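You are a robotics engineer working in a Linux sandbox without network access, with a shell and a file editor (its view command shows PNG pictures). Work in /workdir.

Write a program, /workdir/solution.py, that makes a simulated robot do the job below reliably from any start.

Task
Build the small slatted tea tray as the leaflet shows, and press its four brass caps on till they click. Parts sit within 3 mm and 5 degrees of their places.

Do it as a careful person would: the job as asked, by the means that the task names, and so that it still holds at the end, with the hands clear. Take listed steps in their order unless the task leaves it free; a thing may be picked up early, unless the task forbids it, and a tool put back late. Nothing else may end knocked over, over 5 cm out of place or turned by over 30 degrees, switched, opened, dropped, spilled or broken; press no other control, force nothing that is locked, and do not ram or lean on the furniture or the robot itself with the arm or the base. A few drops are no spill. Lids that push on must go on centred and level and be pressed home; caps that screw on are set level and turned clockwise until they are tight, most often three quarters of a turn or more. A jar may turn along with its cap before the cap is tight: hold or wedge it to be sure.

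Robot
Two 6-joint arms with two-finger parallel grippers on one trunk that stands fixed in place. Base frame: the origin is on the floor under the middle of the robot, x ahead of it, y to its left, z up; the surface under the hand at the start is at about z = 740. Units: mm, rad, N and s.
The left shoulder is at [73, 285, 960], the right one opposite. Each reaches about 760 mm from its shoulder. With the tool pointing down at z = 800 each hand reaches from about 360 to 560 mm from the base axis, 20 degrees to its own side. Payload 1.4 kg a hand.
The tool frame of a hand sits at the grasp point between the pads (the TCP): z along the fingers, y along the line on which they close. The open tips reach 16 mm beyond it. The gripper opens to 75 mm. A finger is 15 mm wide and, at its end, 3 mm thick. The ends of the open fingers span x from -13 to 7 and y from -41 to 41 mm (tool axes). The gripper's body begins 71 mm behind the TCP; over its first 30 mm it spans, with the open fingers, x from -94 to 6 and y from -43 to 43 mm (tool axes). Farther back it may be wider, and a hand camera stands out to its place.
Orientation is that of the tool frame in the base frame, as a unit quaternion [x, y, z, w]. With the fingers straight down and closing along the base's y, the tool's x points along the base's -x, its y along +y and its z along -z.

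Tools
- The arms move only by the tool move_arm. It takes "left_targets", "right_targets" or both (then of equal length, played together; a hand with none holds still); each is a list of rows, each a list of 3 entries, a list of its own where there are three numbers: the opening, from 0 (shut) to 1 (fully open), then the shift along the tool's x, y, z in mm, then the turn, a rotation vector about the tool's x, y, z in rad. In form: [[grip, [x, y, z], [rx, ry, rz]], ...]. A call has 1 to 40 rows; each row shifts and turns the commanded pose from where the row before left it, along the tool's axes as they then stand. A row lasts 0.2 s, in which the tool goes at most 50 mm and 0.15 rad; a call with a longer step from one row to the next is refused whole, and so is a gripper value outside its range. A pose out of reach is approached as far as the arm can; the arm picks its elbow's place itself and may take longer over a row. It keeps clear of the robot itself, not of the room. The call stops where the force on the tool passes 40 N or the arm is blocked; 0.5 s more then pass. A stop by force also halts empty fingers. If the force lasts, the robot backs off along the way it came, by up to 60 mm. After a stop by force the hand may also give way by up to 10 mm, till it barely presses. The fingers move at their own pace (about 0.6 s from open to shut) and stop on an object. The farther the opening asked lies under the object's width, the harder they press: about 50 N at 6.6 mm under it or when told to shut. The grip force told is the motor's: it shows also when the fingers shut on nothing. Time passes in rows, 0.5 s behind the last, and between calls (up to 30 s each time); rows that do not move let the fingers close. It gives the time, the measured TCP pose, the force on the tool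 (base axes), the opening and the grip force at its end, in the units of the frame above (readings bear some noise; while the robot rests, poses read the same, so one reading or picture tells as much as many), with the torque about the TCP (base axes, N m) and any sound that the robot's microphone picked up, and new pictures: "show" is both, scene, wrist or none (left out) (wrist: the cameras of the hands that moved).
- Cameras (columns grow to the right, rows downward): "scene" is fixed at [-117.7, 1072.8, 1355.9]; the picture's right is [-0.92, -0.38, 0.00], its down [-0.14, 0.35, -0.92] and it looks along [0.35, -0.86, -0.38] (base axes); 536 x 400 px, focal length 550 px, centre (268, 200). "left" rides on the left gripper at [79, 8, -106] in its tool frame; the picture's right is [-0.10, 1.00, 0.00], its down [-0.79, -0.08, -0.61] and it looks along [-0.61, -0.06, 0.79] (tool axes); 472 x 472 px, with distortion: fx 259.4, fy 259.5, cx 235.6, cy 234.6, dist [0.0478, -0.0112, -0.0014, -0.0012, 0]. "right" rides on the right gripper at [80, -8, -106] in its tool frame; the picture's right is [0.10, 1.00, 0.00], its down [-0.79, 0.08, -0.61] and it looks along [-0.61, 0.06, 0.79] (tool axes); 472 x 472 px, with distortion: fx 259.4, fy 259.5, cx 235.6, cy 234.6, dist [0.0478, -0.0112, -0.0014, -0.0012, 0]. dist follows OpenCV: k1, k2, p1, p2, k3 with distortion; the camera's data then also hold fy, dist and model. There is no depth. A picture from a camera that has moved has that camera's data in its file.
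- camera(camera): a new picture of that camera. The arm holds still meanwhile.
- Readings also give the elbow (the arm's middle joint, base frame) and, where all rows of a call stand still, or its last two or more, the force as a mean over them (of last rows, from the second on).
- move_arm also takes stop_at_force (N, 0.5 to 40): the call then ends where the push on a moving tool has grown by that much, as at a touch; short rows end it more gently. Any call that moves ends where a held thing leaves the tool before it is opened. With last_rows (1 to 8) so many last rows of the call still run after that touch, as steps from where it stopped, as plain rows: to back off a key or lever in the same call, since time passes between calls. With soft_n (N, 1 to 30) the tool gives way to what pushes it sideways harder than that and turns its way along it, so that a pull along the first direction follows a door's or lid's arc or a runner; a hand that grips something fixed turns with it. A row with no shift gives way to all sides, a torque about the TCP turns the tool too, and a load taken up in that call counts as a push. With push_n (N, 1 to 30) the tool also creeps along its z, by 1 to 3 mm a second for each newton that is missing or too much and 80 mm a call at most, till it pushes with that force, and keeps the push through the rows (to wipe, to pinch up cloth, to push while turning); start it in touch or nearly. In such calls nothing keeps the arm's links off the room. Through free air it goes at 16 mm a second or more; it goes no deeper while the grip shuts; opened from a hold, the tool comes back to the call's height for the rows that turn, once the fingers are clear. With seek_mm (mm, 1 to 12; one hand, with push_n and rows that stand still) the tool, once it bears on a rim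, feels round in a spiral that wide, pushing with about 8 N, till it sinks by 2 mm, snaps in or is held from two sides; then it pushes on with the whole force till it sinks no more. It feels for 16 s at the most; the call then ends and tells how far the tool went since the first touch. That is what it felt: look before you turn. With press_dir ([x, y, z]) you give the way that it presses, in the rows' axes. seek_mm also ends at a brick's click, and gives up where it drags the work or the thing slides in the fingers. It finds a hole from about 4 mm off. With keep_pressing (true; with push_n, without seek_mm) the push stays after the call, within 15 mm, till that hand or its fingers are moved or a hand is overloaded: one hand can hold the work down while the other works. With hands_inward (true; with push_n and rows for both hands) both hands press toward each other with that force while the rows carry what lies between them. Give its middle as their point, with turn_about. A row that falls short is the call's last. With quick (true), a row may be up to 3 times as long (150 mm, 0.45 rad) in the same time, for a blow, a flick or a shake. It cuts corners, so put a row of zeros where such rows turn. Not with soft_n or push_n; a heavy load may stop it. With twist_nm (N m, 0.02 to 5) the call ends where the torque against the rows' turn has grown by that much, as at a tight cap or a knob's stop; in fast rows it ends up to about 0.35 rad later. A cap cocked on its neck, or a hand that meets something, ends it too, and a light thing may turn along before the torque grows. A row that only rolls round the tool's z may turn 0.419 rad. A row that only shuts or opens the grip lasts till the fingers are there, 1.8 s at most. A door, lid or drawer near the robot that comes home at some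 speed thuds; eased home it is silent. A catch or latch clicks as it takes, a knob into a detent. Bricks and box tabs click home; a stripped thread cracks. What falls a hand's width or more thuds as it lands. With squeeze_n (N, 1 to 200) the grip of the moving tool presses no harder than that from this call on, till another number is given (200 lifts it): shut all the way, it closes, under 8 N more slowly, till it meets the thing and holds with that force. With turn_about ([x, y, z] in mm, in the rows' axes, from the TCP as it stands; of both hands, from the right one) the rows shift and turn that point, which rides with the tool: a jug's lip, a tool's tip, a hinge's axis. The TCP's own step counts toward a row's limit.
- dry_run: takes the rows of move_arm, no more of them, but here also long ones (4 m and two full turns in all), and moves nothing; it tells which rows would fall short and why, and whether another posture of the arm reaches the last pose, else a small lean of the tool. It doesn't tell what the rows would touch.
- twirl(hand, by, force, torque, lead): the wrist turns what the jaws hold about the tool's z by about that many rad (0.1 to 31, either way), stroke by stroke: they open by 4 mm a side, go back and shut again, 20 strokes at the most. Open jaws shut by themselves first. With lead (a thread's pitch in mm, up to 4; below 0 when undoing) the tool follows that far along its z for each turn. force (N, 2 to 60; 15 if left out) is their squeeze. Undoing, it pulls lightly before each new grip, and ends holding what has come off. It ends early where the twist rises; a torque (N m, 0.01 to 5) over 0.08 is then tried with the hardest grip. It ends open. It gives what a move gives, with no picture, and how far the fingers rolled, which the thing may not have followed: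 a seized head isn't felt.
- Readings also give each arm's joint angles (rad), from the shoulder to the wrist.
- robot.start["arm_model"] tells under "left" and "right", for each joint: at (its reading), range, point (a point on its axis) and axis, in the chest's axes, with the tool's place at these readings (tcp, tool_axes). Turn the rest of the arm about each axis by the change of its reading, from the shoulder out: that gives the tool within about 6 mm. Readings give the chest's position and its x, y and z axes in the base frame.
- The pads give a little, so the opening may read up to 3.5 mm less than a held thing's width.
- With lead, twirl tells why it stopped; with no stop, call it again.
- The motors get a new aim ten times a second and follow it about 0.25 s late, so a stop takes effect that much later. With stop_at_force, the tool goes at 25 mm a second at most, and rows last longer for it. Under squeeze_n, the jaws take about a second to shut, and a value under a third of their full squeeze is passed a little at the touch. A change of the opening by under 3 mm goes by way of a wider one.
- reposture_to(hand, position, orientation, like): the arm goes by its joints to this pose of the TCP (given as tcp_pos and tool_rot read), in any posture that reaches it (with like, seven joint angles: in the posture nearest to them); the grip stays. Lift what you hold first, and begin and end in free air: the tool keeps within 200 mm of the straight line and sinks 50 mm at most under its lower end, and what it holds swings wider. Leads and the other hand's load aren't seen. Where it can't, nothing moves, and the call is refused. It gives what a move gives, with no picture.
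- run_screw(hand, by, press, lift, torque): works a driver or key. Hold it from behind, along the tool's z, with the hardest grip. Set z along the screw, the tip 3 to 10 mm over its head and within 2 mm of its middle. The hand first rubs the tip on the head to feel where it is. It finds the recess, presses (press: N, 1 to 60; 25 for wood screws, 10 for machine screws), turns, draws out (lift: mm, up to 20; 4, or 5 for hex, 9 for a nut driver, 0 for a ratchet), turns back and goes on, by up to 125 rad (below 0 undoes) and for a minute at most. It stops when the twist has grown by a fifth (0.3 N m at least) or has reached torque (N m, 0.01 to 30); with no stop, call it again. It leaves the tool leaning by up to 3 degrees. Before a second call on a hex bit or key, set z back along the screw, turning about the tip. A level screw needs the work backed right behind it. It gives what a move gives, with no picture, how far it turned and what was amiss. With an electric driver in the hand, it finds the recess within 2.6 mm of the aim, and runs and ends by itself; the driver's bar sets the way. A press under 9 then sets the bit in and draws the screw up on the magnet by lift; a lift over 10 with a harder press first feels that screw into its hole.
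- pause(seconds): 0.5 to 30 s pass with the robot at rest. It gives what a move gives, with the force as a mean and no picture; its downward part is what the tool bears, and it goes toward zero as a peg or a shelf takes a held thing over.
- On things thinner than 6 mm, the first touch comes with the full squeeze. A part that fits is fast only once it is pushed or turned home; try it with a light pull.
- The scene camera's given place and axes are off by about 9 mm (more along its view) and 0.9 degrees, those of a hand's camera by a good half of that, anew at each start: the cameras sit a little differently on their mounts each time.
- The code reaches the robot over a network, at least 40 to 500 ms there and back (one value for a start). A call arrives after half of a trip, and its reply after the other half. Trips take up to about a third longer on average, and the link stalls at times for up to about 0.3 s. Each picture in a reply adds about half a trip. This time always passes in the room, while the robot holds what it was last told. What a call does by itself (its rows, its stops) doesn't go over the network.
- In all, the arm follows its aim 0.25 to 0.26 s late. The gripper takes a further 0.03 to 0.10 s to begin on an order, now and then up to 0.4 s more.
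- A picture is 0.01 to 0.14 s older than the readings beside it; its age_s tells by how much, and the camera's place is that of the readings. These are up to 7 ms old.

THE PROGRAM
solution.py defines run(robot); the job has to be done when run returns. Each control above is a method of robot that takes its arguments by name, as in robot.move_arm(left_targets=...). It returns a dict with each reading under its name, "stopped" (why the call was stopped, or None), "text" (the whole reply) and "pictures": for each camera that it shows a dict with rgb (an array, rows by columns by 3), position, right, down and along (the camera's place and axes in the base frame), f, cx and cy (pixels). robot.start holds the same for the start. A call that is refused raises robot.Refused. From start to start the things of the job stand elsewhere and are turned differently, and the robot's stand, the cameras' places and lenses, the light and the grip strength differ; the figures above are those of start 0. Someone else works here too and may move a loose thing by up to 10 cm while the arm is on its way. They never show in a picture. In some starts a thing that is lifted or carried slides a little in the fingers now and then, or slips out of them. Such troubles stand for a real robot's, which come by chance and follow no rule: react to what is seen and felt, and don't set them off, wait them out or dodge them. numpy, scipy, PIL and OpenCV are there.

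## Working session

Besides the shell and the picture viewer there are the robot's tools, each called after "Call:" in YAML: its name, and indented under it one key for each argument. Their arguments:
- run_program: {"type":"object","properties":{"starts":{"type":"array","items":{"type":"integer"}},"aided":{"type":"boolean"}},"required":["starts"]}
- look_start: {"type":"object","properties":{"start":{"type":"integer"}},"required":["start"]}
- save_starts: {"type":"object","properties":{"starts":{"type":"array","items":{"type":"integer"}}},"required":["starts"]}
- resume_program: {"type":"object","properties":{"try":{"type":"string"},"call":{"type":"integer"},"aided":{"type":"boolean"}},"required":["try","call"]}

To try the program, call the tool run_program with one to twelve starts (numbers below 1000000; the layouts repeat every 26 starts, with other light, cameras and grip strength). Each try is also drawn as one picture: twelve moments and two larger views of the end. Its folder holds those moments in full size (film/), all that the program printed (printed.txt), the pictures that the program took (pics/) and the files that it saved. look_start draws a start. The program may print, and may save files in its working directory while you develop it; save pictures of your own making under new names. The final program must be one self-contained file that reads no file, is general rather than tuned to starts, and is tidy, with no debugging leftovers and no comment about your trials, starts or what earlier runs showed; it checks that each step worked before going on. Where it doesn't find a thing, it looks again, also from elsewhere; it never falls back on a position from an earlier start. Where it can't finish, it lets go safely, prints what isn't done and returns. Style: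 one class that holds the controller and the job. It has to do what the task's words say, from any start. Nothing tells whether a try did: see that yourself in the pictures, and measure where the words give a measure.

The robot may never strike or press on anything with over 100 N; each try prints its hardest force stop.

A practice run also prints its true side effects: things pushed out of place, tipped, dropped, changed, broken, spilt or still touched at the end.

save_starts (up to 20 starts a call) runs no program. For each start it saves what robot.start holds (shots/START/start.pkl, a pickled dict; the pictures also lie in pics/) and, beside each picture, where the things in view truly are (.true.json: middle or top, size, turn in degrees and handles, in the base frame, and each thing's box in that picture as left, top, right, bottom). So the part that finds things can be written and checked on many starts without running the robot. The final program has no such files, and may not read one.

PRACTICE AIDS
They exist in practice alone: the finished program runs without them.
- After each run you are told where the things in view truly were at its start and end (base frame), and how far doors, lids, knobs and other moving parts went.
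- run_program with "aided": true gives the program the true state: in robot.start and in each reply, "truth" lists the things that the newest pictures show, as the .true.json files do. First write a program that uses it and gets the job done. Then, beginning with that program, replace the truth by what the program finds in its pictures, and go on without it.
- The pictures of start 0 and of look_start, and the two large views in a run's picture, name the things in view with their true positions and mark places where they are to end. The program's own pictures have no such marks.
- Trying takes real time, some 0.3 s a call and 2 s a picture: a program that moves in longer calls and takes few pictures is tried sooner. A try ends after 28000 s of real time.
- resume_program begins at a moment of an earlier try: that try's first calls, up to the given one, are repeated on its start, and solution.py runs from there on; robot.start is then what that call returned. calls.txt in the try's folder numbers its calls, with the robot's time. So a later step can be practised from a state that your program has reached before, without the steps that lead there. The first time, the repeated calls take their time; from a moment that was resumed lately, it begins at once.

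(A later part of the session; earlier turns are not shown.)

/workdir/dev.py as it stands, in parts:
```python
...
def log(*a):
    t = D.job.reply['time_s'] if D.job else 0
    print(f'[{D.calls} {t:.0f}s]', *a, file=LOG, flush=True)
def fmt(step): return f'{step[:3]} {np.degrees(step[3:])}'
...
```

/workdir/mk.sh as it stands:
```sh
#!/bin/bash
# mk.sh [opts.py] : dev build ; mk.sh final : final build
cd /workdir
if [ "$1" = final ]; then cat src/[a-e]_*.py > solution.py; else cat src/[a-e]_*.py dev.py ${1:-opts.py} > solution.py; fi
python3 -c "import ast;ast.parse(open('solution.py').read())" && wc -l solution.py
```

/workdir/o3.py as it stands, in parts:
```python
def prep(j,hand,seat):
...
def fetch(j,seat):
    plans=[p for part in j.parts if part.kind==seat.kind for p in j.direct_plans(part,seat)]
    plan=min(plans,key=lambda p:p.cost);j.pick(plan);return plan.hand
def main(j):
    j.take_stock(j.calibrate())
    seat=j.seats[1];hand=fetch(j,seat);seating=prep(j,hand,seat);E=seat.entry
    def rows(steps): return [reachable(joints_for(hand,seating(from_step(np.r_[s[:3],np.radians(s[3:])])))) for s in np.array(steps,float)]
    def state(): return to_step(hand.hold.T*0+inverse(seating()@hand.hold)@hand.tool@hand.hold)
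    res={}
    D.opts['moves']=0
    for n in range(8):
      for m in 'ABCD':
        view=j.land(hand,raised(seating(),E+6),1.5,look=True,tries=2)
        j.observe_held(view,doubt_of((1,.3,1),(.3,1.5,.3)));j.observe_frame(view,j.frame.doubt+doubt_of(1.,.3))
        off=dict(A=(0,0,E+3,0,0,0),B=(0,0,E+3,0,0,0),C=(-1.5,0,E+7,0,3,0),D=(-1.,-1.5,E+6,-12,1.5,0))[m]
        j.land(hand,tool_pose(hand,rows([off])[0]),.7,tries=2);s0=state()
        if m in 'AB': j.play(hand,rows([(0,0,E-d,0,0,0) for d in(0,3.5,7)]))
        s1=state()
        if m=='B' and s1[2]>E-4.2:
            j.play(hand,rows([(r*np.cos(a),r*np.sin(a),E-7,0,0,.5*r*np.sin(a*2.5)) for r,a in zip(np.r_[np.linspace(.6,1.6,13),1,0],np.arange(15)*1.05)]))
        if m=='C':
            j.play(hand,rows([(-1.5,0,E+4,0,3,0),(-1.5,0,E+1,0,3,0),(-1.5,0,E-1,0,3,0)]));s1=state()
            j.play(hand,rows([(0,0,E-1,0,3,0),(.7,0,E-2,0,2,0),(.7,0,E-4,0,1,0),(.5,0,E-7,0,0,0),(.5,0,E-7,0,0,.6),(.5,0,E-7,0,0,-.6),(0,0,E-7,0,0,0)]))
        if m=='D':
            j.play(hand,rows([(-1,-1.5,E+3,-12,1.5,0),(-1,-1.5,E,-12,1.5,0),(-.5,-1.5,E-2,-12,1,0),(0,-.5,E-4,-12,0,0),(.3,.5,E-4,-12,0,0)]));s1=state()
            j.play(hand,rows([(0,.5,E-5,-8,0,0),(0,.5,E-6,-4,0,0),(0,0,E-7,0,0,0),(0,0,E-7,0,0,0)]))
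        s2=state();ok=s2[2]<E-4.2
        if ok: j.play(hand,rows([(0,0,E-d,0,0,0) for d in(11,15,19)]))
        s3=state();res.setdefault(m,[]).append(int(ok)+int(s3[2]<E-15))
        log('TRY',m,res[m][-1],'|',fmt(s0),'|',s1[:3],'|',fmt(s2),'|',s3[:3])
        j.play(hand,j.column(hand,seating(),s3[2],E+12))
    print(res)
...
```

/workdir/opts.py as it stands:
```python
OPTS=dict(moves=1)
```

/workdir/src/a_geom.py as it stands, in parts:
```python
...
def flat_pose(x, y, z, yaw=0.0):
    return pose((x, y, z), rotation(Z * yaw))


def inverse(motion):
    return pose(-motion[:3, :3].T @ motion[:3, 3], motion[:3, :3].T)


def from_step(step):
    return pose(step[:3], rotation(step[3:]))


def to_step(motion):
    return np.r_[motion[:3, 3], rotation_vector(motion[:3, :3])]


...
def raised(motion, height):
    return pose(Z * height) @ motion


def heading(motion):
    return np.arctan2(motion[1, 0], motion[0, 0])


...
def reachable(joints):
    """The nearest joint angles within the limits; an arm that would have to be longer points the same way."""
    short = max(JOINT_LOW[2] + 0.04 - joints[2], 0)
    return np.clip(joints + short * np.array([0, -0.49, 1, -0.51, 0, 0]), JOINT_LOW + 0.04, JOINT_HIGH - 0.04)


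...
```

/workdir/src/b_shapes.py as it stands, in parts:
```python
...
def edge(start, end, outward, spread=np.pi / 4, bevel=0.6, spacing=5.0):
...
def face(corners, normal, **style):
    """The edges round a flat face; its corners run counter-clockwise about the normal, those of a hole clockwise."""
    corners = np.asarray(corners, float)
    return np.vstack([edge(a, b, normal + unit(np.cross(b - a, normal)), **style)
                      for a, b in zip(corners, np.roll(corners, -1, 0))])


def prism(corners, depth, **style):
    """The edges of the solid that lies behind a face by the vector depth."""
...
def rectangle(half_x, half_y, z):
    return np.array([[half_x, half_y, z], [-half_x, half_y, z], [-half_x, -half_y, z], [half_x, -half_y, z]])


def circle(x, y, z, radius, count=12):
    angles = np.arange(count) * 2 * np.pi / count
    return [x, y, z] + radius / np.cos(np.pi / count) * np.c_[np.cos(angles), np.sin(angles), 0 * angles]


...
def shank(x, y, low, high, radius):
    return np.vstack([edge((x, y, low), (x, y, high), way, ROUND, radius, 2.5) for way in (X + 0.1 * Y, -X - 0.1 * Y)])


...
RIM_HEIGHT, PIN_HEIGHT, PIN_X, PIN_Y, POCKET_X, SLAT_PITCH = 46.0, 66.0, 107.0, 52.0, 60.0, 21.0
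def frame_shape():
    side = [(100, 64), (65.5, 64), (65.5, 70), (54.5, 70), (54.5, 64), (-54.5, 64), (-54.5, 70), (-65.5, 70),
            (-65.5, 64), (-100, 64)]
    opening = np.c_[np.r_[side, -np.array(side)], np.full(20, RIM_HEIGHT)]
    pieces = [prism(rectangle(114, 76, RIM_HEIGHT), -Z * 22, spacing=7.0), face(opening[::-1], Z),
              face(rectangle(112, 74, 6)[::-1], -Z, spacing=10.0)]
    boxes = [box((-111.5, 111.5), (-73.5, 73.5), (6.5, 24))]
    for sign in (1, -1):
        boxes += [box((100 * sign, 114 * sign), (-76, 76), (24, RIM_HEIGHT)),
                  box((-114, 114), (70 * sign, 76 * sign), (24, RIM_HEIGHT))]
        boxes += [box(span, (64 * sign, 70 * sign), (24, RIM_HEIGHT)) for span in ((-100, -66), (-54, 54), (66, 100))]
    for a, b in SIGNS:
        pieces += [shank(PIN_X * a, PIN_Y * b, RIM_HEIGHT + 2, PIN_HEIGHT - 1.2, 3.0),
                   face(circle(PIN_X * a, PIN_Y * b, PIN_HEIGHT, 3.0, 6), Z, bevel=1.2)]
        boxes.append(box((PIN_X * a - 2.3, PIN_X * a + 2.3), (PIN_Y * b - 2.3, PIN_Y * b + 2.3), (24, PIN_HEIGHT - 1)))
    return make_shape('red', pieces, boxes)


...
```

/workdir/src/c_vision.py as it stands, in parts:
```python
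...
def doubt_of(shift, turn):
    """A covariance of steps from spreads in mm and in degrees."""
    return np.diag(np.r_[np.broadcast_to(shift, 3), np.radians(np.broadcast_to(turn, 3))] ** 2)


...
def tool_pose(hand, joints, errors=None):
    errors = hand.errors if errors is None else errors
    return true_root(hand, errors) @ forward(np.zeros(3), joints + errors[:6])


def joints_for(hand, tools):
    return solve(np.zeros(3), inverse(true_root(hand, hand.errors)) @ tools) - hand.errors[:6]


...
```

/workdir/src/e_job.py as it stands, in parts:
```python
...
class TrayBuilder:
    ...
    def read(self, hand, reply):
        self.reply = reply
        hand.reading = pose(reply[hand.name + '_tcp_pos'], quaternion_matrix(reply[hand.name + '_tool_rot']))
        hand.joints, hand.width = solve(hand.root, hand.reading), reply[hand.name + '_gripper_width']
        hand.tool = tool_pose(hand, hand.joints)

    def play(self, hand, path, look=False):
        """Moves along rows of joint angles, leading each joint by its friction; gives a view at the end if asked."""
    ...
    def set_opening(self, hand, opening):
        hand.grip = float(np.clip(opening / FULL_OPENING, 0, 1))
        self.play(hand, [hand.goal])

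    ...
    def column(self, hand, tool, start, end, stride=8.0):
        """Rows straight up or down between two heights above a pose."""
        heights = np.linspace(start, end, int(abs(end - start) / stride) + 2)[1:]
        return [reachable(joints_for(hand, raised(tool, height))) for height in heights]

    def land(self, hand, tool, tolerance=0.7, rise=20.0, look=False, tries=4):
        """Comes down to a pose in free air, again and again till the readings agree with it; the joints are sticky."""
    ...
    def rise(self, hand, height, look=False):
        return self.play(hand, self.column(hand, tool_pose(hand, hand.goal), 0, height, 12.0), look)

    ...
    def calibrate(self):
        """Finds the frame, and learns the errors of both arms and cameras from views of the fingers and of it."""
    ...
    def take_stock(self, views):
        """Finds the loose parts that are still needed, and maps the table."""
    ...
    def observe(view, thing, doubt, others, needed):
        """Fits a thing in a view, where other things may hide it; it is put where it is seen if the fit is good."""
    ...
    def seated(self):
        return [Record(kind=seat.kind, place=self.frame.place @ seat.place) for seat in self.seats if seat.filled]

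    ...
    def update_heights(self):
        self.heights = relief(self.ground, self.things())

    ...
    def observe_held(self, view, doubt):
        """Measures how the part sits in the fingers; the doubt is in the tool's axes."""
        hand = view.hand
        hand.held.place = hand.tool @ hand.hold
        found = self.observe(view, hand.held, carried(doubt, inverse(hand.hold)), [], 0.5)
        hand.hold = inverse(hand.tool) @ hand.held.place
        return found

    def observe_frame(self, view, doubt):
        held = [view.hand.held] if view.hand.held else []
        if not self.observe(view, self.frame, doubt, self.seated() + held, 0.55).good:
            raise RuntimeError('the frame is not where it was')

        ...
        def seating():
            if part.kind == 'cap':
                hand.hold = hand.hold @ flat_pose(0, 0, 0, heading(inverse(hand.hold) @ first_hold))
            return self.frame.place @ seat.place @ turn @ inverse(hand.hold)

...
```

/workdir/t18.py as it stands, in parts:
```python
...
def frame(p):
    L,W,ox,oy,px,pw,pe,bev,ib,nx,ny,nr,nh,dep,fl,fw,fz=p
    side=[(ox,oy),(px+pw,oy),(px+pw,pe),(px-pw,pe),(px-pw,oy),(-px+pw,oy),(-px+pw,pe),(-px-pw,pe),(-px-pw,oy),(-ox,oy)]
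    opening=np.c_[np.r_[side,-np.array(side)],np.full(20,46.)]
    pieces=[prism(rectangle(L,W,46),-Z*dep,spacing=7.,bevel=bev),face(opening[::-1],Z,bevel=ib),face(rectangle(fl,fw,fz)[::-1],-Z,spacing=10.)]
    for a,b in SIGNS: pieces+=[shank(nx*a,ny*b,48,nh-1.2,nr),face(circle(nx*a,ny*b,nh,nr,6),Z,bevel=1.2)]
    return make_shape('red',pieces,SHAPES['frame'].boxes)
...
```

View /workdir/v/a.png

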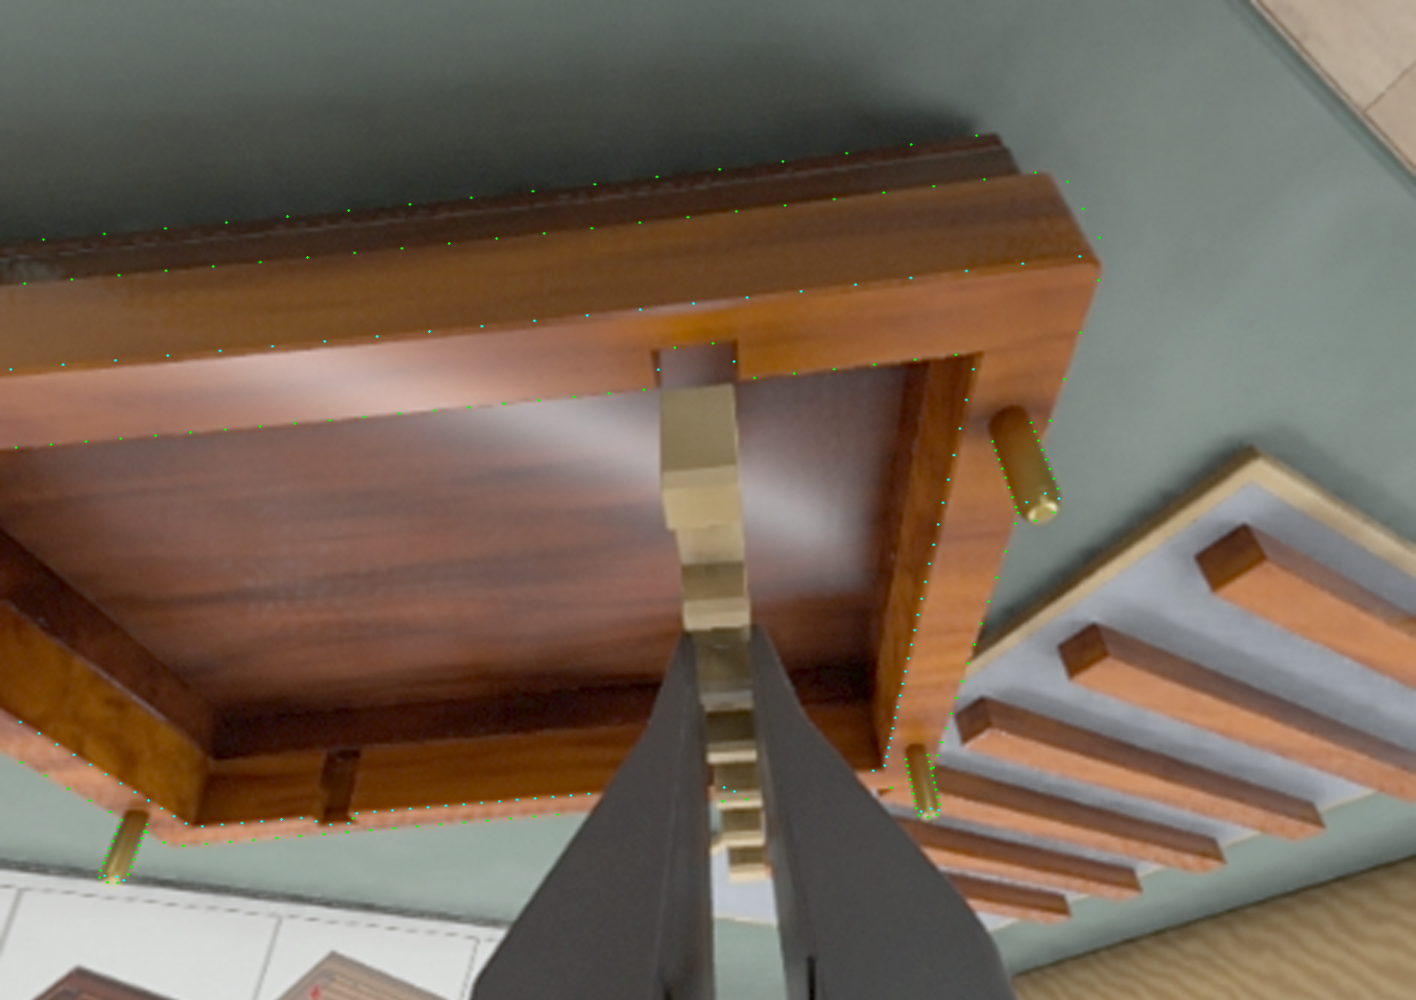

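```bash
cd /workdir && python3 - <<'E'
s=open('src/b_shapes.py').read()
s=s.replace("""    pieces = [prism(rectangle(114, 76, RIM_HEIGHT), -Z * 22, spacing=7.0), face(opening[::-1], Z),
              face(rectangle(112, 74, 6)[::-1], -Z, spacing=10.0)]
""","""    pieces = [face(outline, normal, bevel=0.35, spacing=7.0) for outline, normal in (
        (rectangle(114, 76, RIM_HEIGHT), Z), (rectangle(114, 76, 24)[::-1], -Z), (rectangle(112, 73.8, 5.5)[::-1], -Z))]
    pieces.append(face(opening[::-1], Z, bevel=0.35))
""")
s=s.replace("""        pieces += [shank(PIN_X * a, PIN_Y * b, RIM_HEIGHT + 2, PIN_HEIGHT - 1.2, 3.0),
                   face(circle(PIN_X * a, PIN_Y * b, PIN_HEIGHT, 3.0, 6), Z, bevel=1.2)]
""","""        pieces += [edge((114 * a, 76 * b, 24), (114 * a, 76 * b, RIM_HEIGHT), (a, b, 0), bevel=2.5, spacing=7.0),
                   shank(PIN_X * a, PIN_Y * b, RIM_HEIGHT + 2, PIN_HEIGHT - 1.2, 2.9),
                   face(circle(PIN_X * a, PIN_Y * b, PIN_HEIGHT, 2.9, 6), Z, bevel=1.3)]
""")
open('src/b_shapes.py','w').write(s)
E
python3 - <<'E'
s=open('/workdir/o3.py').read()
s=s[:s.index('def main')]+'''
PLAIN=[(0,0,3,0,0,0),(0,0,0,0,0,0),(0,0,-3.5,0,0,0),(0,0,-7,0,0,0)]
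M=dict(bearer=dict(A=PLAIN,
  C=[(-2.5,0,8,0,4,0),(-2.5,0,4,0,4,0),(-2.5,0,1,0,4,0),(-.5,0,1,0,4,0),(1.2,0,0,0,3.5,0),(1.2,0,-2,0,2,0),(1,0,-4,0,1,0),(.5,0,-7,0,0,0),(0,0,-7,0,0,0)],
  D=[(-2.5,-1.8,9,-14,4,0),(-2.5,-1.8,5,-14,4,0),(-2.5,-1.8,2,-14,4,0),(-.5,-1.5,1,-14,3.5,0),(1.2,-1.5,0,-14,3,0),(1.2,-1.5,-2,-14,1.5,0),(1,-1.5,-4,-14,0,0),(.5,0,-5,-14,0,0),(.3,1,-5,-12,0,0),(0,1,-6,-8,0,0),(0,.5,-7,-4,0,0),(0,0,-7,0,0,0),(0,0,-7,0,0,0)],
  E=[(0,-1.8,4,-14,0,0),(0,-1.8,0,-14,0,0),(0,-1.5,-4,-14,0,0),(0,0,-5,-14,0,0),(0,1,-5,-12,0,0),(0,1,-6,-8,0,0),(0,.5,-7,-4,0,0),(0,0,-7,0,0,0),(0,0,-7,0,0,0)]),
 slat=dict(A=PLAIN,C=[(-2.5,0,7,0,2.5,0),(-2.5,0,4,0,2.5,0),(-2.5,0,1,0,2.5,0),(-.5,0,1,0,2.5,0),(1.5,0,1,0,2.5,0),(1.5,0,-1,0,1.2,0),(1,0,-3,0,0,0),(.5,0,-6,0,0,0),(0,0,-9,0,0,0)]),
 rail=dict(A=PLAIN),cap=dict(A=PLAIN),pan=dict(A=PLAIN))
def main(j):
    j.take_stock(j.calibrate())
    res={}
    for si,N in ((1,5),(2,0),(5,4),(9,5),(11,5)):
      seat=j.seats[si];K=seat.kind
      D.opts['moves']=0;hand=fetch(j,seat);seating=prep(j,hand,seat);E=seat.entry;h0=hand.hold
      def rows(steps): return [reachable(joints_for(hand,seating(from_step(np.r_[s[:2],s[2]+E,np.radians(s[3:])])))) for s in np.array(steps,float)]
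      def state(): return to_step(inverse(seating()@hand.hold)@hand.tool@hand.hold)-[0,0,E,0,0,0]
      def trial(m):
        view=j.land(hand,raised(seating(),E+(16 if K=='cap' else 6)),1.5,look=True,tries=2)
        j.observe_held(view,doubt_of((1,.3,1),(.3,1.5,.3)));j.observe_frame(view,j.frame.doubt+doubt_of(1.,.3))
        if K=='cap': hand.hold=hand.hold@flat_pose(0,0,0,heading(inverse(hand.hold)@h0))
        S=M[K][m];j.land(hand,tool_pose(hand,rows(S[:1])[0]),.7,tries=2);s0=state()
        j.play(hand,rows(S[1:]));s2=state();ok=s2[2]<S[-1][2]+2.8
        if ok and K!='cap': j.play(hand,rows([(0,0,d,0,0,0) for d in np.linspace(S[-1][2],2-E,4)[1:]]))
        s3=state();r=int(ok)+int(s3[2]<5-E);res.setdefault(K+m,[]).append(r)
        log('TRY',K,m,r,'|',fmt(s0),'|',fmt(s2),'|',s3[:3]);return r
      for n in range(N):
        for m in M[K]:
          trial(m);j.play(hand,j.column(hand,seating(),state()[2]+E,E+12))
      for n in range(8):
        if trial(list(M[K])[-1-n%len(M[K])])>=(1 if K=='cap' else 2): break
      D.opts['moves']=1
      tool=seating()
      if K=='cap':
        for d in range(0,60,6):
            j.play(hand,j.column(hand,tool,6-d,-d,6.)+[joints_for(hand,raised(tool,-d))]);log(j.reply['text'][-200:].replace('\\n',' | ') if 'click' in j.reply['text'] else '')
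            if 'click' in j.reply['text']: break
        j.play(hand,j.column(hand,tool,-d,0,12.))
      else: j.play(hand,j.column(hand,tool,2,2 if K=='slat' else -1))
      part=hand.held;j.set_opening(hand,hand.width+6);hand.held=None;j.parts=[p for p in j.parts if p is not part]
      view=j.rise(hand,50,look=True);j.observe_frame(view,j.frame.doubt+doubt_of(1.5,.5));part.place=j.frame.place@seat.place
      j.observe(view,part,doubt_of((1,1,3),(1,2,.5)),[j.frame]+j.seated(),.5);seat.filled=True;j.update_heights()
      print(K,{k[-1]:''.join(map(str,v)) for k,v in res.items()});res.clear()
OPTS=dict(main=main)
'''
open('/workdir/o3.py','w').write(s)
E
./mk.sh o3.py
```

```text
1465 solution.py
```

Call:
run_program:
  starts: [8,5,12]
  aided: true

```text
start 8: the program ran to its end; ended at 958 s after 433 calls; force stops 0; side effects: none; picture: runs/018_start8/film.png
truly, at the start (base frame, mm): tea tray frame middle [401.0, 5.0, 773.0], turned 125.0 degrees; small drip pan middle [540.0, -260.0, 759.0], turned -90.0 degrees; tray slat middle [315.0, 270.0, 755.0], turned -90.0 degrees; tray slat middle [358.0, 270.0, 755.0], turned -90.0 degrees; tray slat middle [401.0, 270.0, 755.0], turned -90.0 degrees; tray slat middle [444.0, 270.0, 755.0], turned -90.0 degrees; tray slat middle [487.0, 270.0, 755.0], turned -90.0 degrees; tray slat middle [530.0, 270.0, 755.0], turned -90.0 degrees; notched bearer middle [579.0, 45.0, 749.0], turned -86.0 degrees; end rail middle [440.0, -234.0, 754.0], turned -94.0 degrees; notched bearer middle [630.0, 354.0, 757.0], turned -89.0 degrees; end rail middle [379.0, -260.0, 754.0], turned -90.0 degrees; brass cap middle [434.0, -403.0, 747.0], turned -40.0 degrees; brass cap middle [330.0,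 -407.0, 747.0], turned -140.0 degrees; brass cap middle [346.0, -257.0, 755.0], turned -81.0 degrees; brass cap middle [281.0, -402.0, 747.0], turned -109.0 degrees
truly, at the end (base frame, mm): tea tray frame middle [401.0, 5.0, 773.0], turned 124.0 degrees; small drip pan middle [540.0, -260.0, 759.0], turned -90.0 degrees; tray slat middle [410.0, 13.0, 779.0], turned 124.0 degrees; tray slat middle [358.0, 270.0, 755.0], turned -90.0 degrees; tray slat middle [401.0, 270.0, 755.0], turned -90.0 degrees; tray slat middle [444.0, 270.0, 755.0], turned -90.0 degrees; tray slat middle [487.0, 270.0, 755.0], turned -90.0 degrees; tray slat middle [530.0, 270.0, 755.0], turned -90.0 degrees; notched bearer middle [368.0, 56.0, 772.0], turned 34.0 degrees; end rail middle [440.0, -234.0, 754.0], turned -94.0 degrees; notched bearer middle [435.0, -44.0, 772.0], turned -146.0 degrees; end rail middle [341.0, 94.0, 792.0], turned -146.0 degrees; brass cap middle [434.0, -403.0, 747.0], turned -40.0 degrees; brass cap middle [266.0, 102.0, 748.0], turned 54.0 degrees; brass cap middle [346.0, -257.0, 755.0], turned -81.0 degrees; brass cap middle [281.0, -402.0, 747.0], turned -109.0 degrees
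bearer {'A': '00000', 'C': '22000', 'D': '00000', 'E': '220222'}
bearer {'E': '0', 'D': '0', 'C': '2'}
slat {'A': '2221', 'C': '22222'}
rail {'A': '200022'}
cap {'A': '0000000000000'}
filled -bb--s---r-c--- 957.8 433

start 5: the program ran to its end; ended at 870 s after 454 calls; force stops 0; side effects: none; picture: runs/018_start5/film.png
truly, at the start (base frame, mm): tea tray frame middle [392.0, 1.0, 773.0], turned 176.0 degrees; small drip pan middle [484.0, -387.0, 759.0], turned 61.0 degrees; tray slat middle [215.0, 220.0, 755.0], turned -90.0 degrees; tray slat middle [258.0, 220.0, 755.0], turned -90.0 degrees; tray slat middle [331.0, 250.0, 755.0], turned 87.0 degrees; tray slat middle [387.0, 220.0, 755.0], turned -90.0 degrees; tray slat middle [438.0, 292.0, 755.0], turned -87.0 degrees; notched bearer middle [479.0, 228.0, 757.0], turned 92.0 degrees; end rail middle [239.0, -509.0, 746.0], turned 160.0 degrees; notched bearer middle [525.0, 292.0, 757.0], turned -73.0 degrees; end rail middle [227.0, -370.0, 754.0], turned 179.0 degrees; brass cap middle [358.0, -212.0, 755.0], turned 55.0 degrees; brass cap middle [437.0, -110.0, 747.0], turned 77.0 degrees; brass cap middle [449.0, -170.0, 747.0], turned 115.0 degrees; brass cap middle [211.0, -143.0, 747.0], turned -108.0 degrees; slat board middle [365.0, 220.0, 744.0], turned -90.0 degrees
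truly, at the end (base frame, mm): tea tray frame middle [393.0, -1.0, 773.0], turned 180.0 degrees; small drip pan middle [484.0, -387.0, 759.0], turned 61.0 degrees; tray slat middle [215.0, 220.0, 755.0], turned -90.0 degrees; tray slat middle [258.0, 220.0, 755.0], turned -90.0 degrees; tray slat middle [398.0, 11.0, 785.0], turned 0.0 degrees; tray slat middle [387.0, 220.0, 755.0], turned -90.0 degrees; tray slat middle [438.0, 292.0, 755.0], turned -87.0 degrees; notched bearer middle [453.0, 0.0, 772.0], turned -90.0 degrees; end rail middle [286.0, 0.0, 792.0], turned -90.0 degrees; notched bearer middle [333.0, 0.0, 772.0], turned -90.0 degrees; end rail middle [227.0, -370.0, 754.0], turned 179.0 degrees; brass cap middle [358.0, -212.0, 755.0], turned 55.0 degrees; brass cap middle [437.0, -110.0, 747.0], turned 77.0 degrees; brass cap middle [286.0, -47.0, 808.0], turned 49.0 degrees; brass cap middle [211.0, -143.0, 747.0], turned -108.0 degrees; bamboo washing basket middle [400.0, 600.0, 777.0], turned -90.0 degrees
bearer {'A': '000000', 'C': '0000002', 'D': '0000000', 'E': '0000000'}
bearer {'E': '1', 'D': '1', 'C': '0', 'A': '2'}
slat {'A': '22021', 'C': '112202'}
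rail {'A': '202002'}
cap {'A': '111111'}
filled -bb--s---r-c--- 870.1 454

start 12: the program ran to its end; ended at 985 s after 516 calls; force stops 0; side effects: none; picture: runs/018_start12/film.png
truly, at the start (base frame, mm): tea tray frame middle [371.0, -82.0, 773.0], turned 160.0 degrees; small drip pan middle [515.0, -426.0, 759.0], turned -4.0 degrees; tray slat middle [209.0, 249.0, 755.0], turned 93.0 degrees; tray slat middle [258.0, 170.0, 755.0], turned -90.0 degrees; tray slat middle [301.0, 170.0, 755.0], turned -90.0 degrees; tray slat middle [344.0, 170.0, 755.0], turned -90.0 degrees; tray slat middle [387.0, 170.0, 755.0], turned -90.0 degrees; tray slat middle [430.0, 170.0, 755.0], turned -90.0 degrees; notched bearer middle [564.0, 232.0, 755.0], turned 3.0 degrees; end rail middle [393.0, -318.0, 754.0], turned 171.0 degrees; notched bearer middle [516.0, 120.0, 757.0], turned -102.0 degrees; end rail middle [208.0, -498.0, 752.0], turned 61.0 degrees; brass cap middle [269.0, -311.0, 755.0], turned 39.0 degrees; brass cap middle [300.0, -491.0, 747.0], turned -166.0 degrees; brass cap middle [376.0, -412.0, 755.0], turned 16.0 degrees; brass cap middle [212.0, -190.0, 747.0], turned -162.0 degrees
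truly, at the end (base frame, mm): tea tray frame middle [372.0, -73.0, 773.0], turned 157.0 degrees; small drip pan middle [515.0, -426.0, 759.0], turned -4.0 degrees; tray slat middle [209.0, 249.0, 755.0], turned 93.0 degrees; tray slat middle [376.0, -65.0, 786.0], turned -21.0 degrees; tray slat middle [301.0, 170.0, 755.0], turned -90.0 degrees; tray slat middle [344.0, 170.0, 755.0], turned -90.0 degrees; tray slat middle [387.0, 170.0, 755.0], turned -90.0 degrees; tray slat middle [430.0, 170.0, 755.0], turned -90.0 degrees; notched bearer middle [436.0, -101.0, 791.0], turned -108.0 degrees; end rail middle [274.0, -31.0, 792.0], turned -113.0 degrees; notched bearer middle [369.0, -76.0, 777.0], turned 77.0 degrees; end rail middle [208.0, -498.0, 752.0], turned 61.0 degrees; brass cap middle [283.0, -47.0, 756.0], turned 76.0 degrees; brass cap middle [376.0, -412.0, 755.0], turned 16.0 degrees; brass cap middle [212.0, -190.0, 747.0], turned -162.0 degrees; checked towel middle [294.0, 550.0, 762.0], its own corners [[202.0, 649.0, 771.0], [202.0, 443.0, 774.0], [389.0, 456.0, 746.0], [400.0, 667.0, 746.0]], 36% lying open
bearer {'A': '000001', 'C': '200001', 'D': '0000012', 'E': '0000111'}
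bearer {'E': '00', 'D': '00', 'C': '10', 'A': '00'}
slat {'A': '00001', 'C': '000112'}
rail {'A': '2222002'}
cap {'A': '101111'}
filled -bb--s---r-c--- 984.5 516
```

```bash
cd /workdir; for s in 8 5 12; do echo == $s; grep -E "TRY bearer|PICK bearer|joints|bearer sup" runs/018_start$s/log.txt | cut -d']' -f2- | cut -c1-150 | head -34; done
```

```text
== 8
 PICK bearer left cost 1.4 at [579.5  46.5 739.3] tool [23.8  1.6 20.6] z [-18.   -7.6] spot None
   v39 bearer sup 0.90 col 1.00 n 134 moved [-1.4 -0.7  2.1] [-0.7  0.7 -0.2] sd [0.4 0.1 0.4] 
   v40 bearer sup 0.97 col 0.99 n 133 moved [0.7 0.3 0.3] [ 0.  -0.3  0. ] sd [0.3 0.1 0.3] 
   v41 bearer sup 0.91 col 0.98 n 70 moved [-0.5  0.   0.6] [-0.3  0.1 -0.3] sd [0.3 0.1 0.2] 
   v42 bearer sup 0.90 col 0.93 n 72 moved [ 0.7 -0.1  0.4] [-0.1 -0.3  0.1] sd [0.3 0.1 0.2] 
 joints [-0.7  0.6  1.8  0.6  0.3  1.4]
   v43 bearer sup 0.91 col 0.91 n 72 moved [-0.1 -0.  -0. ] [-0.  -0.   0.1] sd [0.3 0.1 0.2] 
 TRY bearer A 0 | [-0.   0.4  3. ] [0.1 0.1 0.2] | [0.  0.9 0.3] [0.1 0.1 0.2] | [0.  0.9 0.3]
   v44 bearer sup 0.93 col 0.92 n 72 moved [-0.  -0.1 -0.1] [-0.  -0.1  0.1] sd [0.3 0.1 0.2] 
 TRY bearer C 2 | [-2.5 -0.5  8. ] [0.1 3.9 0.3] | [-0.8  0.  -6.3] [-0.1  0.4  0.2] | [ -0.5  -0.4 -20.8]
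   v45 bearer sup 0.95 col 0.91 n 72 moved [-0. -0. -0.] [-0.   0.   0.1] sd [0.3 0.1 0.2] 
 TRY bearer D 0 | [-2.7 -1.3  9.1] [-14.    4.    0.2] | [-2.4  0.3 -1.2] [0.2 0.8 0.1] | [-2.4  0.3 -1.2]
   v46 bearer sup 0.91 col 0.92 n 72 moved [ 0.  -0.   0.3] [0.1 0.6 0.2] sd [0.3 0.1 0.2] 
 TRY bearer E 2 | [ 0.3 -1.3  3.2] [-13.8  -0.1  -0. ] | [-0.8  0.3 -6.1] [-0.1  0.3  0.2] | [ -0.2  -0.2 -20.7]
   v47 bearer sup 0.92 col 0.91 n 72 moved [0. 0. 0.] [ 0.1  0.  -0. ] sd [0.3 0.1 0.2] 
 TRY bearer A 0 | [ 0.6 -0.3  3.6] [-0.1 -0.1 -0.1] | [0.6 0.3 0.3] [ 0.1 -0.  -0.1] | [0.6 0.3 0.3]
   v48 bearer sup 0.91 col 0.91 n 72 moved [ 0.   0.  -0.1] [ 0.  -0.2 -0. ] sd [0.3 0.1 0.2] 
 TRY bearer C 2 | [-2.2 -0.3  7.7] [-0.   3.9  0. ] | [-0.7 -0.4 -6.9] [-0.1  0.6 -0. ] | [ -0.5  -0.4 -21.1]
   v49 bearer sup 0.92 col 0.91 n 72 moved [-0.  0. -0.] [0. 0. 0.] sd [0.3 0.1 0.2] 
 TRY bearer D 0 | [-1.  -1.4  8.8] [-14.1   3.8  -0.2] | [-1.5  0.7 -1.3] [ 0.2  0.6 -0. ] | [-1.5  0.7 -1.3]
   v50 bearer sup 0.91 col 0.91 n 74 moved [-0.1 -0.   0.3] [-0.   0.9  0.1] sd [0.3 0.1 0.2] 
 TRY bearer E 2 | [ 0.3 -2.1  4.3] [-14.   -0.3   0.2] | [-0.7 -0.3 -5.7] [ 0.3  0.  -0.2] | [ -0.5  -0.3 -20.7]
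   v51 bearer sup 0.88 col 0.90 n 75 moved [-0.1  0.  -0. ] [ 0.   0.1 -0.1] sd [0.3 0.1 0.2] 
 TRY bearer A 0 | [-0.7 -0.9  2.1] [-0.  -0.2  0.1] | [-0.3 -0.7 -0. ] [-0.1 -0.2  0.1] | [-0.3 -0.7 -0. ]
   v52 bearer sup 0.91 col 0.90 n 75 moved [ 0.1 -0.   0.2] [0.  0.1 0.1] sd [0.3 0.1 0.2] 
 TRY bearer C 0 | [-2.   0.9  7.6] [ 0.2  3.8 -0.2] | [-1.8  1.7  0.1] [ 0.4  0.  -0.4] | [-1.8  1.7  0.1]
   v53 bearer sup 0.89 col 0.92 n 75 moved [-0.1  0.  -0.2] [ 0.  -0.1 -0.1] sd [0.3 0.1 0.2] 
 TRY bearer D 0 | [-1.9 -2.   9.1] [-13.8   3.9   0.1] | [-2.5  0.6 -0.5] [ 0.1  0.8 -0.1] | [-2.5  0.6 -0.5]
   v54 bearer sup 0.91 col 0.91 n 75 moved [-0.  -0.1  0.2] [-0.   0.4  0.2] sd [0.3 0.1 0.2] 
 TRY bearer E 0 | [-0.  -1.3  3.2] [-13.9  -0.1   0. ] | [-1.6  0.4 -1.3] [ 0.2  0.6 -0.1] | [-1.6  0.4 -1.3]
   v55 bearer sup 0.89 col 0.91 n 76 moved [-0.  -0.   0.5] [-0.1  0.9  0.1] sd [0.3 0.1 0.2] 
 TRY bearer A 0 | [0.9 0.1 2.4] [-0.1 -0.2  0.1] | [0.3 0.9 0.6] [ 0.  -0.1  0.1] | [0.3 0.9 0.6]
   v56 bearer sup 0.90 col 0.91 n 75 moved [ 0.  -0.1  0. ] [-0.1 -0.   0. ] sd [0.3 0.1 0.2] 
 TRY bearer C 0 | [-3.   0.2  8.2] [0.1 4.1 0.2] | [-2.1  1.6  1. ] [ 0.6  0.4 -0.1] | [-2.1  1.6  1. ]
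== 5
 PICK bearer left cost 0.0 at [528.1 294.6 748.4] tool [ 0.   0.  19.3] z [0. 0.] spot None
   v39 bearer sup 0.94 col 1.00 n 133 moved [-0.4  3.  -1.2] [1.7 1.5 0.3] sd [0.1 0.1 0.4] 
   v40 bearer sup 0.87 col 0.99 n 157 moved [ 0.9 -0.1  1.6] [-0.1 -0.7 -0. ] sd [0.1 0.1 0.2] 
   v41 bearer sup 0.89 col 0.99 n 93 moved [0.1 0.2 0.8] [0.6 0.3 0.1] sd [0.1 0.1 0.3] 
   v42 bearer sup 0.91 col 0.99 n 92 moved [ 0.2 -0.1  0.4] [-0.  -1.4 -0.2] sd [0.1 0.1 0.2] 
 joints [-0.9  0.8  1.5  0.8 -0.  -0.7]
   v43 bearer sup 0.90 col 0.93 n 92 moved [ 0.  0. -0.] [ 0.1 -0.1 -0. ] sd [0.1 0.1 0.2] 
 TRY bearer A 0 | [0.2 1.7 1.9] [ 0.1 -0.1 -0.2] | [ 0.3  1.8 -0. ] [ 0.1 -0.1 -0.1] | [ 0.3  1.8 -0. ]
   v44 bearer sup 0.91 col 0.93 n 92 moved [ 0.   0.  -0.1] [ 0.1 -0.2  0. ] sd [0.1 0.1 0.2] 
 TRY bearer C 0 | [-3.3  0.7  8.4] [-0.1  3.8 -0. ] | [-1.3 -0.1  0.2] [-0.1  0.7 -0.1] | [-1.3 -0.1  0.2]
   v45 bearer sup 0.92 col 0.93 n 96 moved [ 0.1  0.  -1.3] [0.2 0.2 0.3] sd [0.1 0.1 0.2] 
 TRY bearer D 0 | [-1.5 -0.8  9. ] [-13.9   4.    0.1] | [-0.3 -2.5  0.2] [-0.8 -0.2  0.1] | [-0.3 -2.5  0.2]
   v46 bearer sup 0.91 col 0.93 n 96 moved [-0.   0.  -0.1] [ 0.1 -0.   0. ] sd [0.1 0.1 0.2] 
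 TRY bearer E 0 | [-0.2 -0.4  3.1] [-13.9   0.1  -0.1] | [ 0.4 -1.1  1.4] [-0.6  0.1 -0.1] | [ 0.4 -1.1  1.4]
   v47 bearer sup 0.91 col 0.93 n 98 moved [ 0.1  0.  -1.6] [ 0.  -0.2  0. ] sd [0.1 0.1 0.2] 
 TRY bearer A 0 | [-0.5 -0.8  4. ] [ 0.2 -0.   0. ] | [-0.9 -1.   1.7] [0.1 0.1 0. ] | [-0.9 -1.   1.7]
   v48 bearer sup 0.91 col 0.93 n 99 moved [ 0.1 -0.  -1.4] [ 0.  -0.4 -0. ] sd [0.1 0.1 0.2] 
 TRY bearer C 0 | [-3.   0.4  7.6] [0.2 4.  0.2] | [-0.8  0.3 -0.9] [-0.2  0.6  0.2] | [-0.8  0.3 -0.9]
   v49 bearer sup 0.91 col 0.93 n 98 moved [-0.1  0.  -0.1] [0.  0.4 0. ] sd [0.1 0.1 0.2] 
 TRY bearer D 0 | [-2.5 -2.  10.4] [-14.    3.8   0.1] | [ 0.6 -2.5  0.4] [-0.3  0.  -0. ] | [ 0.6 -2.5  0.4]
   v50 bearer sup 0.91 col 0.94 n 99 moved [ 0. -0.  0.] [ 0.  -0.1 -0. ] sd [0.1 0.1 0.2] 
 TRY bearer E 0 | [ 0.3 -1.9  5.1] [-13.8  -0.1  -0.1] | [-0.2 -2.1  0.5] [-0.9  0.2  0. ] | [-0.2 -2.1  0.5]
   v51 bearer sup 0.87 col 0.93 n 99 moved [-0.   0.  -0.3] [-0.1  0.4  0.1] sd [0.1 0.1 0.2] 
 TRY bearer A 0 | [0.1 0.1 3.7] [-0.3  0.2  0. ] | [-0.3 -0.2 -0.5] [-0.3  0.2  0.2] | [-0.3 -0.2 -0.5]
   v52 bearer sup 0.87 col 0.94 n 99 moved [-0.  -0.  -0.1] [-0.1  0.1  0. ] sd [0.1 0.1 0.2] 
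 TRY bearer C 0 | [-2.7  0.2  8.4] [-0.2  4.1 -0. ] | [-0.4  1.1 -0.6] [-0.1  0.5 -0.2] | [-0.4  1.1 -0.6]
   v53 bearer sup 0.91 col 0.95 n 98 moved [-0.  0.  0.] [-0.   0.1  0. ] sd [0.1 0.1 0.2] 
 TRY bearer D 0 | [-1.6 -0.8  9.8] [-14.1   3.9   0. ] | [ 0.4 -1.3  0.2] [-0.4  0.1 -0.2] | [ 0.4 -1.3  0.2]
   v54 bearer sup 0.88 col 0.94 n 99 moved [ 0. -0.  0.] [-0. -0.  0.] sd [0.1 0.1 0.2] 
 TRY bearer E 0 | [ 0.1 -1.9  5. ] [-14.3   0.2  -0.1] | [ 0.2 -1.   0.1] [-0.6  0.2  0.1] | [ 0.2 -1.   0.1]
   v55 bearer sup 0.90 col 0.94 n 98 moved [ 0. -0. -0.] [-0.  -0.1 -0. ] sd [0.1 0.1 0.2] 
 TRY bearer A 0 | [-0.3 -0.5  4.3] [ 0.1 -0.2 -0.2] | [-0.2 -0.1 -0.4] [-0.  -0.1 -0.2] | [-0.2 -0.1 -0.4]
   v56 bearer sup 0.87 col 0.94 n 98 moved [0. 0. 0.] [-0.  0.  0.] sd [0.1 0.1 0.2] 
 TRY bearer C 0 | [-2.7  1.9  9.8] [ 0.2  4.1 -0. ] | [-1.   0.8 -0.8] [ 0.1  0.5 -0.1] | [-1.   0.8 -0.8]
== 12
 PICK bearer left cost 0.0 at [517.1 121.2 748.1] tool [ 0.   0.  19.3] z [0. 0.] spot None
   v39 bearer sup 0.92 col 1.00 n 131 moved [ 1.5  0.8 -2.3] [ 0.1 -2.   0.2] sd [0.1 0.1 0.4] 
   v40 bearer sup 0.86 col 1.00 n 156 moved [-0.   0.   0.8] [ 0.2 -0.3 -0.1] sd [0.1 0.  0.2] 
   v41 bearer sup 0.87 col 0.99 n 93 moved [ 0.2 -0.2  0.4] [-0.4 -0.5 -0.1] sd [0.1 0.1 0.3] 
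   v42 bearer sup 0.88 col 0.98 n 92 moved [-1.3  0.3  0.2] [ 0.1 -0.5  0.1] sd [0.1 0.1 0.3] 
 joints [-1.   1.   1.1  1.1  0.  -0.9]
   v43 bearer sup 0.92 col 0.94 n 92 moved [ 0.  -0.   0.2] [-0.  -0.2 -0. ] sd [0.1 0.1 0.2] 
 TRY bearer A 0 | [-1.2 -0.3  2.4] [ 0.  -0.2  0.3] | [-1.2 -0.2 -2.3] [ 0.1 -0.2  0.3] | [-1.2 -0.2 -2.3]
   v44 bearer sup 0.91 col 0.93 n 92 moved [ 0.  -0.  -0.1] [ 0.   0.1 -0. ] sd [0.1 0.1 0.2] 
 TRY bearer C 2 | [-0.7  0.6  6.7] [ 0.2  3.7 -0. ] | [-0.4  0.6 -7.9] [0.3 0.3 0.1] | [  0.1  -0.2 -19. ]
   v45 bearer sup 0.92 col 0.93 n 92 moved [-0.1 -0.   0.1] [-0. -0.  0.] sd [0.1 0.1 0.2] 
 TRY bearer D 0 | [20.7 29.  -4.6] [-4.4 -3.6 -0.7] | [26.4 35.6 20.7] [ 9.1 -6.6 -0.4] | [26.4 35.6 20.7]
   v46 bearer sup 0.95 col 0.99 n 91 moved [ 0.5 -0.1 -1. ] [-0.2 -0.7 -0.2] sd [0.1 0.1 0.2] 
 TRY bearer E 0 | [29.  35.4 -3.7] [-4.1 -7.4 -0.9] | [19.6 25.8 11.7] [ 6.8 -5.  -0.4] | [19.6 25.8 11.7]
   v47 bearer sup 0.94 col 0.98 n 93 moved [ 0.2 -0.1 -0.2] [-0.  -0.7 -0.1] sd [0.1 0.1 0.2] 
 TRY bearer A 0 | [-1.7  0.   0.7] [ 0.2 -0.1  0.1] | [-1.2 -0.1  0.4] [ 0.2 -0.1  0.1] | [-1.2 -0.1  0.4]
   v48 bearer sup 0.95 col 0.98 n 92 moved [-0.1 -0.   0.1] [-0.1  0.3 -0.1] sd [0.1 0.1 0.2] 
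 TRY bearer C 0 | [-2.9 -0.8  7.6] [-0.1  3.9 -0.1] | [ 0.3  0.1 -0.1] [ 0.8  0.5 -0.2] | [ 0.3  0.1 -0.1]
   v49 bearer sup 0.97 col 0.99 n 93 moved [-0. -0. -0.] [-0.1  0.2 -0. ] sd [0.1 0.1 0.2] 
 TRY bearer D 0 | [27.5 38.3 -2.6] [-2.1 -4.7 -0.9] | [23.7 33.8 16.2] [ 7.8 -5.8 -0.3] | [23.7 33.8 16.2]
   v50 bearer sup 0.94 col 1.00 n 93 moved [0.2 0.  0. ] [ 0.  -0.7  0.1] sd [0.2 0.1 0.3] 
 TRY bearer E 0 | [24.4 33.  -7.6] [-5.3 -6.3 -0.9] | [18.9 26.8 11. ] [ 6.5 -4.6 -0.2] | [18.9 26.8 11. ]
   v51 bearer sup 0.96 col 0.99 n 92 moved [ 0.1  0.  -0.2] [ 0.1 -0.4 -0.2] sd [0.1 0.1 0.2] 
 TRY bearer A 0 | [1.  1.  1.1] [ 0.  -0.4  0. ] | [ 0.   1.2 -0.2] [ 0.4 -0.1  0.2] | [ 0.   1.2 -0.2]
   v52 bearer sup 0.95 col 0.99 n 93 moved [-0.1  0.   0.1] [ 0.1  0.6 -0.3] sd [0.1 0.1 0.2] 
 TRY bearer C 0 | [-3.8 -1.   7.8] [-0.   3.8  0.2] | [-1.2  0.2  0.1] [ 0.7  0.8 -0.2] | [-1.2  0.2  0.1]
   v53 bearer sup 0.96 col 0.99 n 93 moved [0.  0.  0.1] [ 0.  -0.1 -0. ] sd [0.1 0.1 0.2] 
 TRY bearer D 0 | [29.3 39.3 -1.6] [-1.6 -5.3 -1.1] | [18.7 27.2  9.3] [ 6.4 -4.5 -0.4] | [18.7 27.2  9.3]
   v54 bearer sup 0.92 col 0.99 n 92 moved [ 0.5 -0.1 -0.4] [-0.  -1.9  0.4] sd [0.1 0.1 0.3] 
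 TRY bearer E 0 | [30.9 38.3 -5.7] [-3.1 -8.  -1.4] | [22.7 32.2 10. ] [ 7.3 -5.4 -0.7] | [22.7 32.2 10. ]
   v55 bearer sup 0.96 col 0.99 n 87 moved [ 1.4  0.  -0.6] [-0.  -5.4  0. ] sd [0.1 0.1 0.2] 
 TRY bearer A 0 | [1.2 1.1 1.2] [ 0.   0.1 -0.3] | [ 0.1  1.2 -0.5] [ 0.2  0.4 -0.3] | [ 0.1  1.2 -0.5]
   v56 bearer sup 0.95 col 0.99 n 87 moved [-0.  -0.   0.2] [-0.1  0.2 -0.1] sd [0.1 0.1 0.2] 
 TRY bearer C 0 | [-4.1 -0.2  2.6] [-0.5  4.   0. ] | [-2.6 -0.1 -1.2] [ 0.7  1.1 -0.1] | [-2.6 -0.1 -1.2]
```

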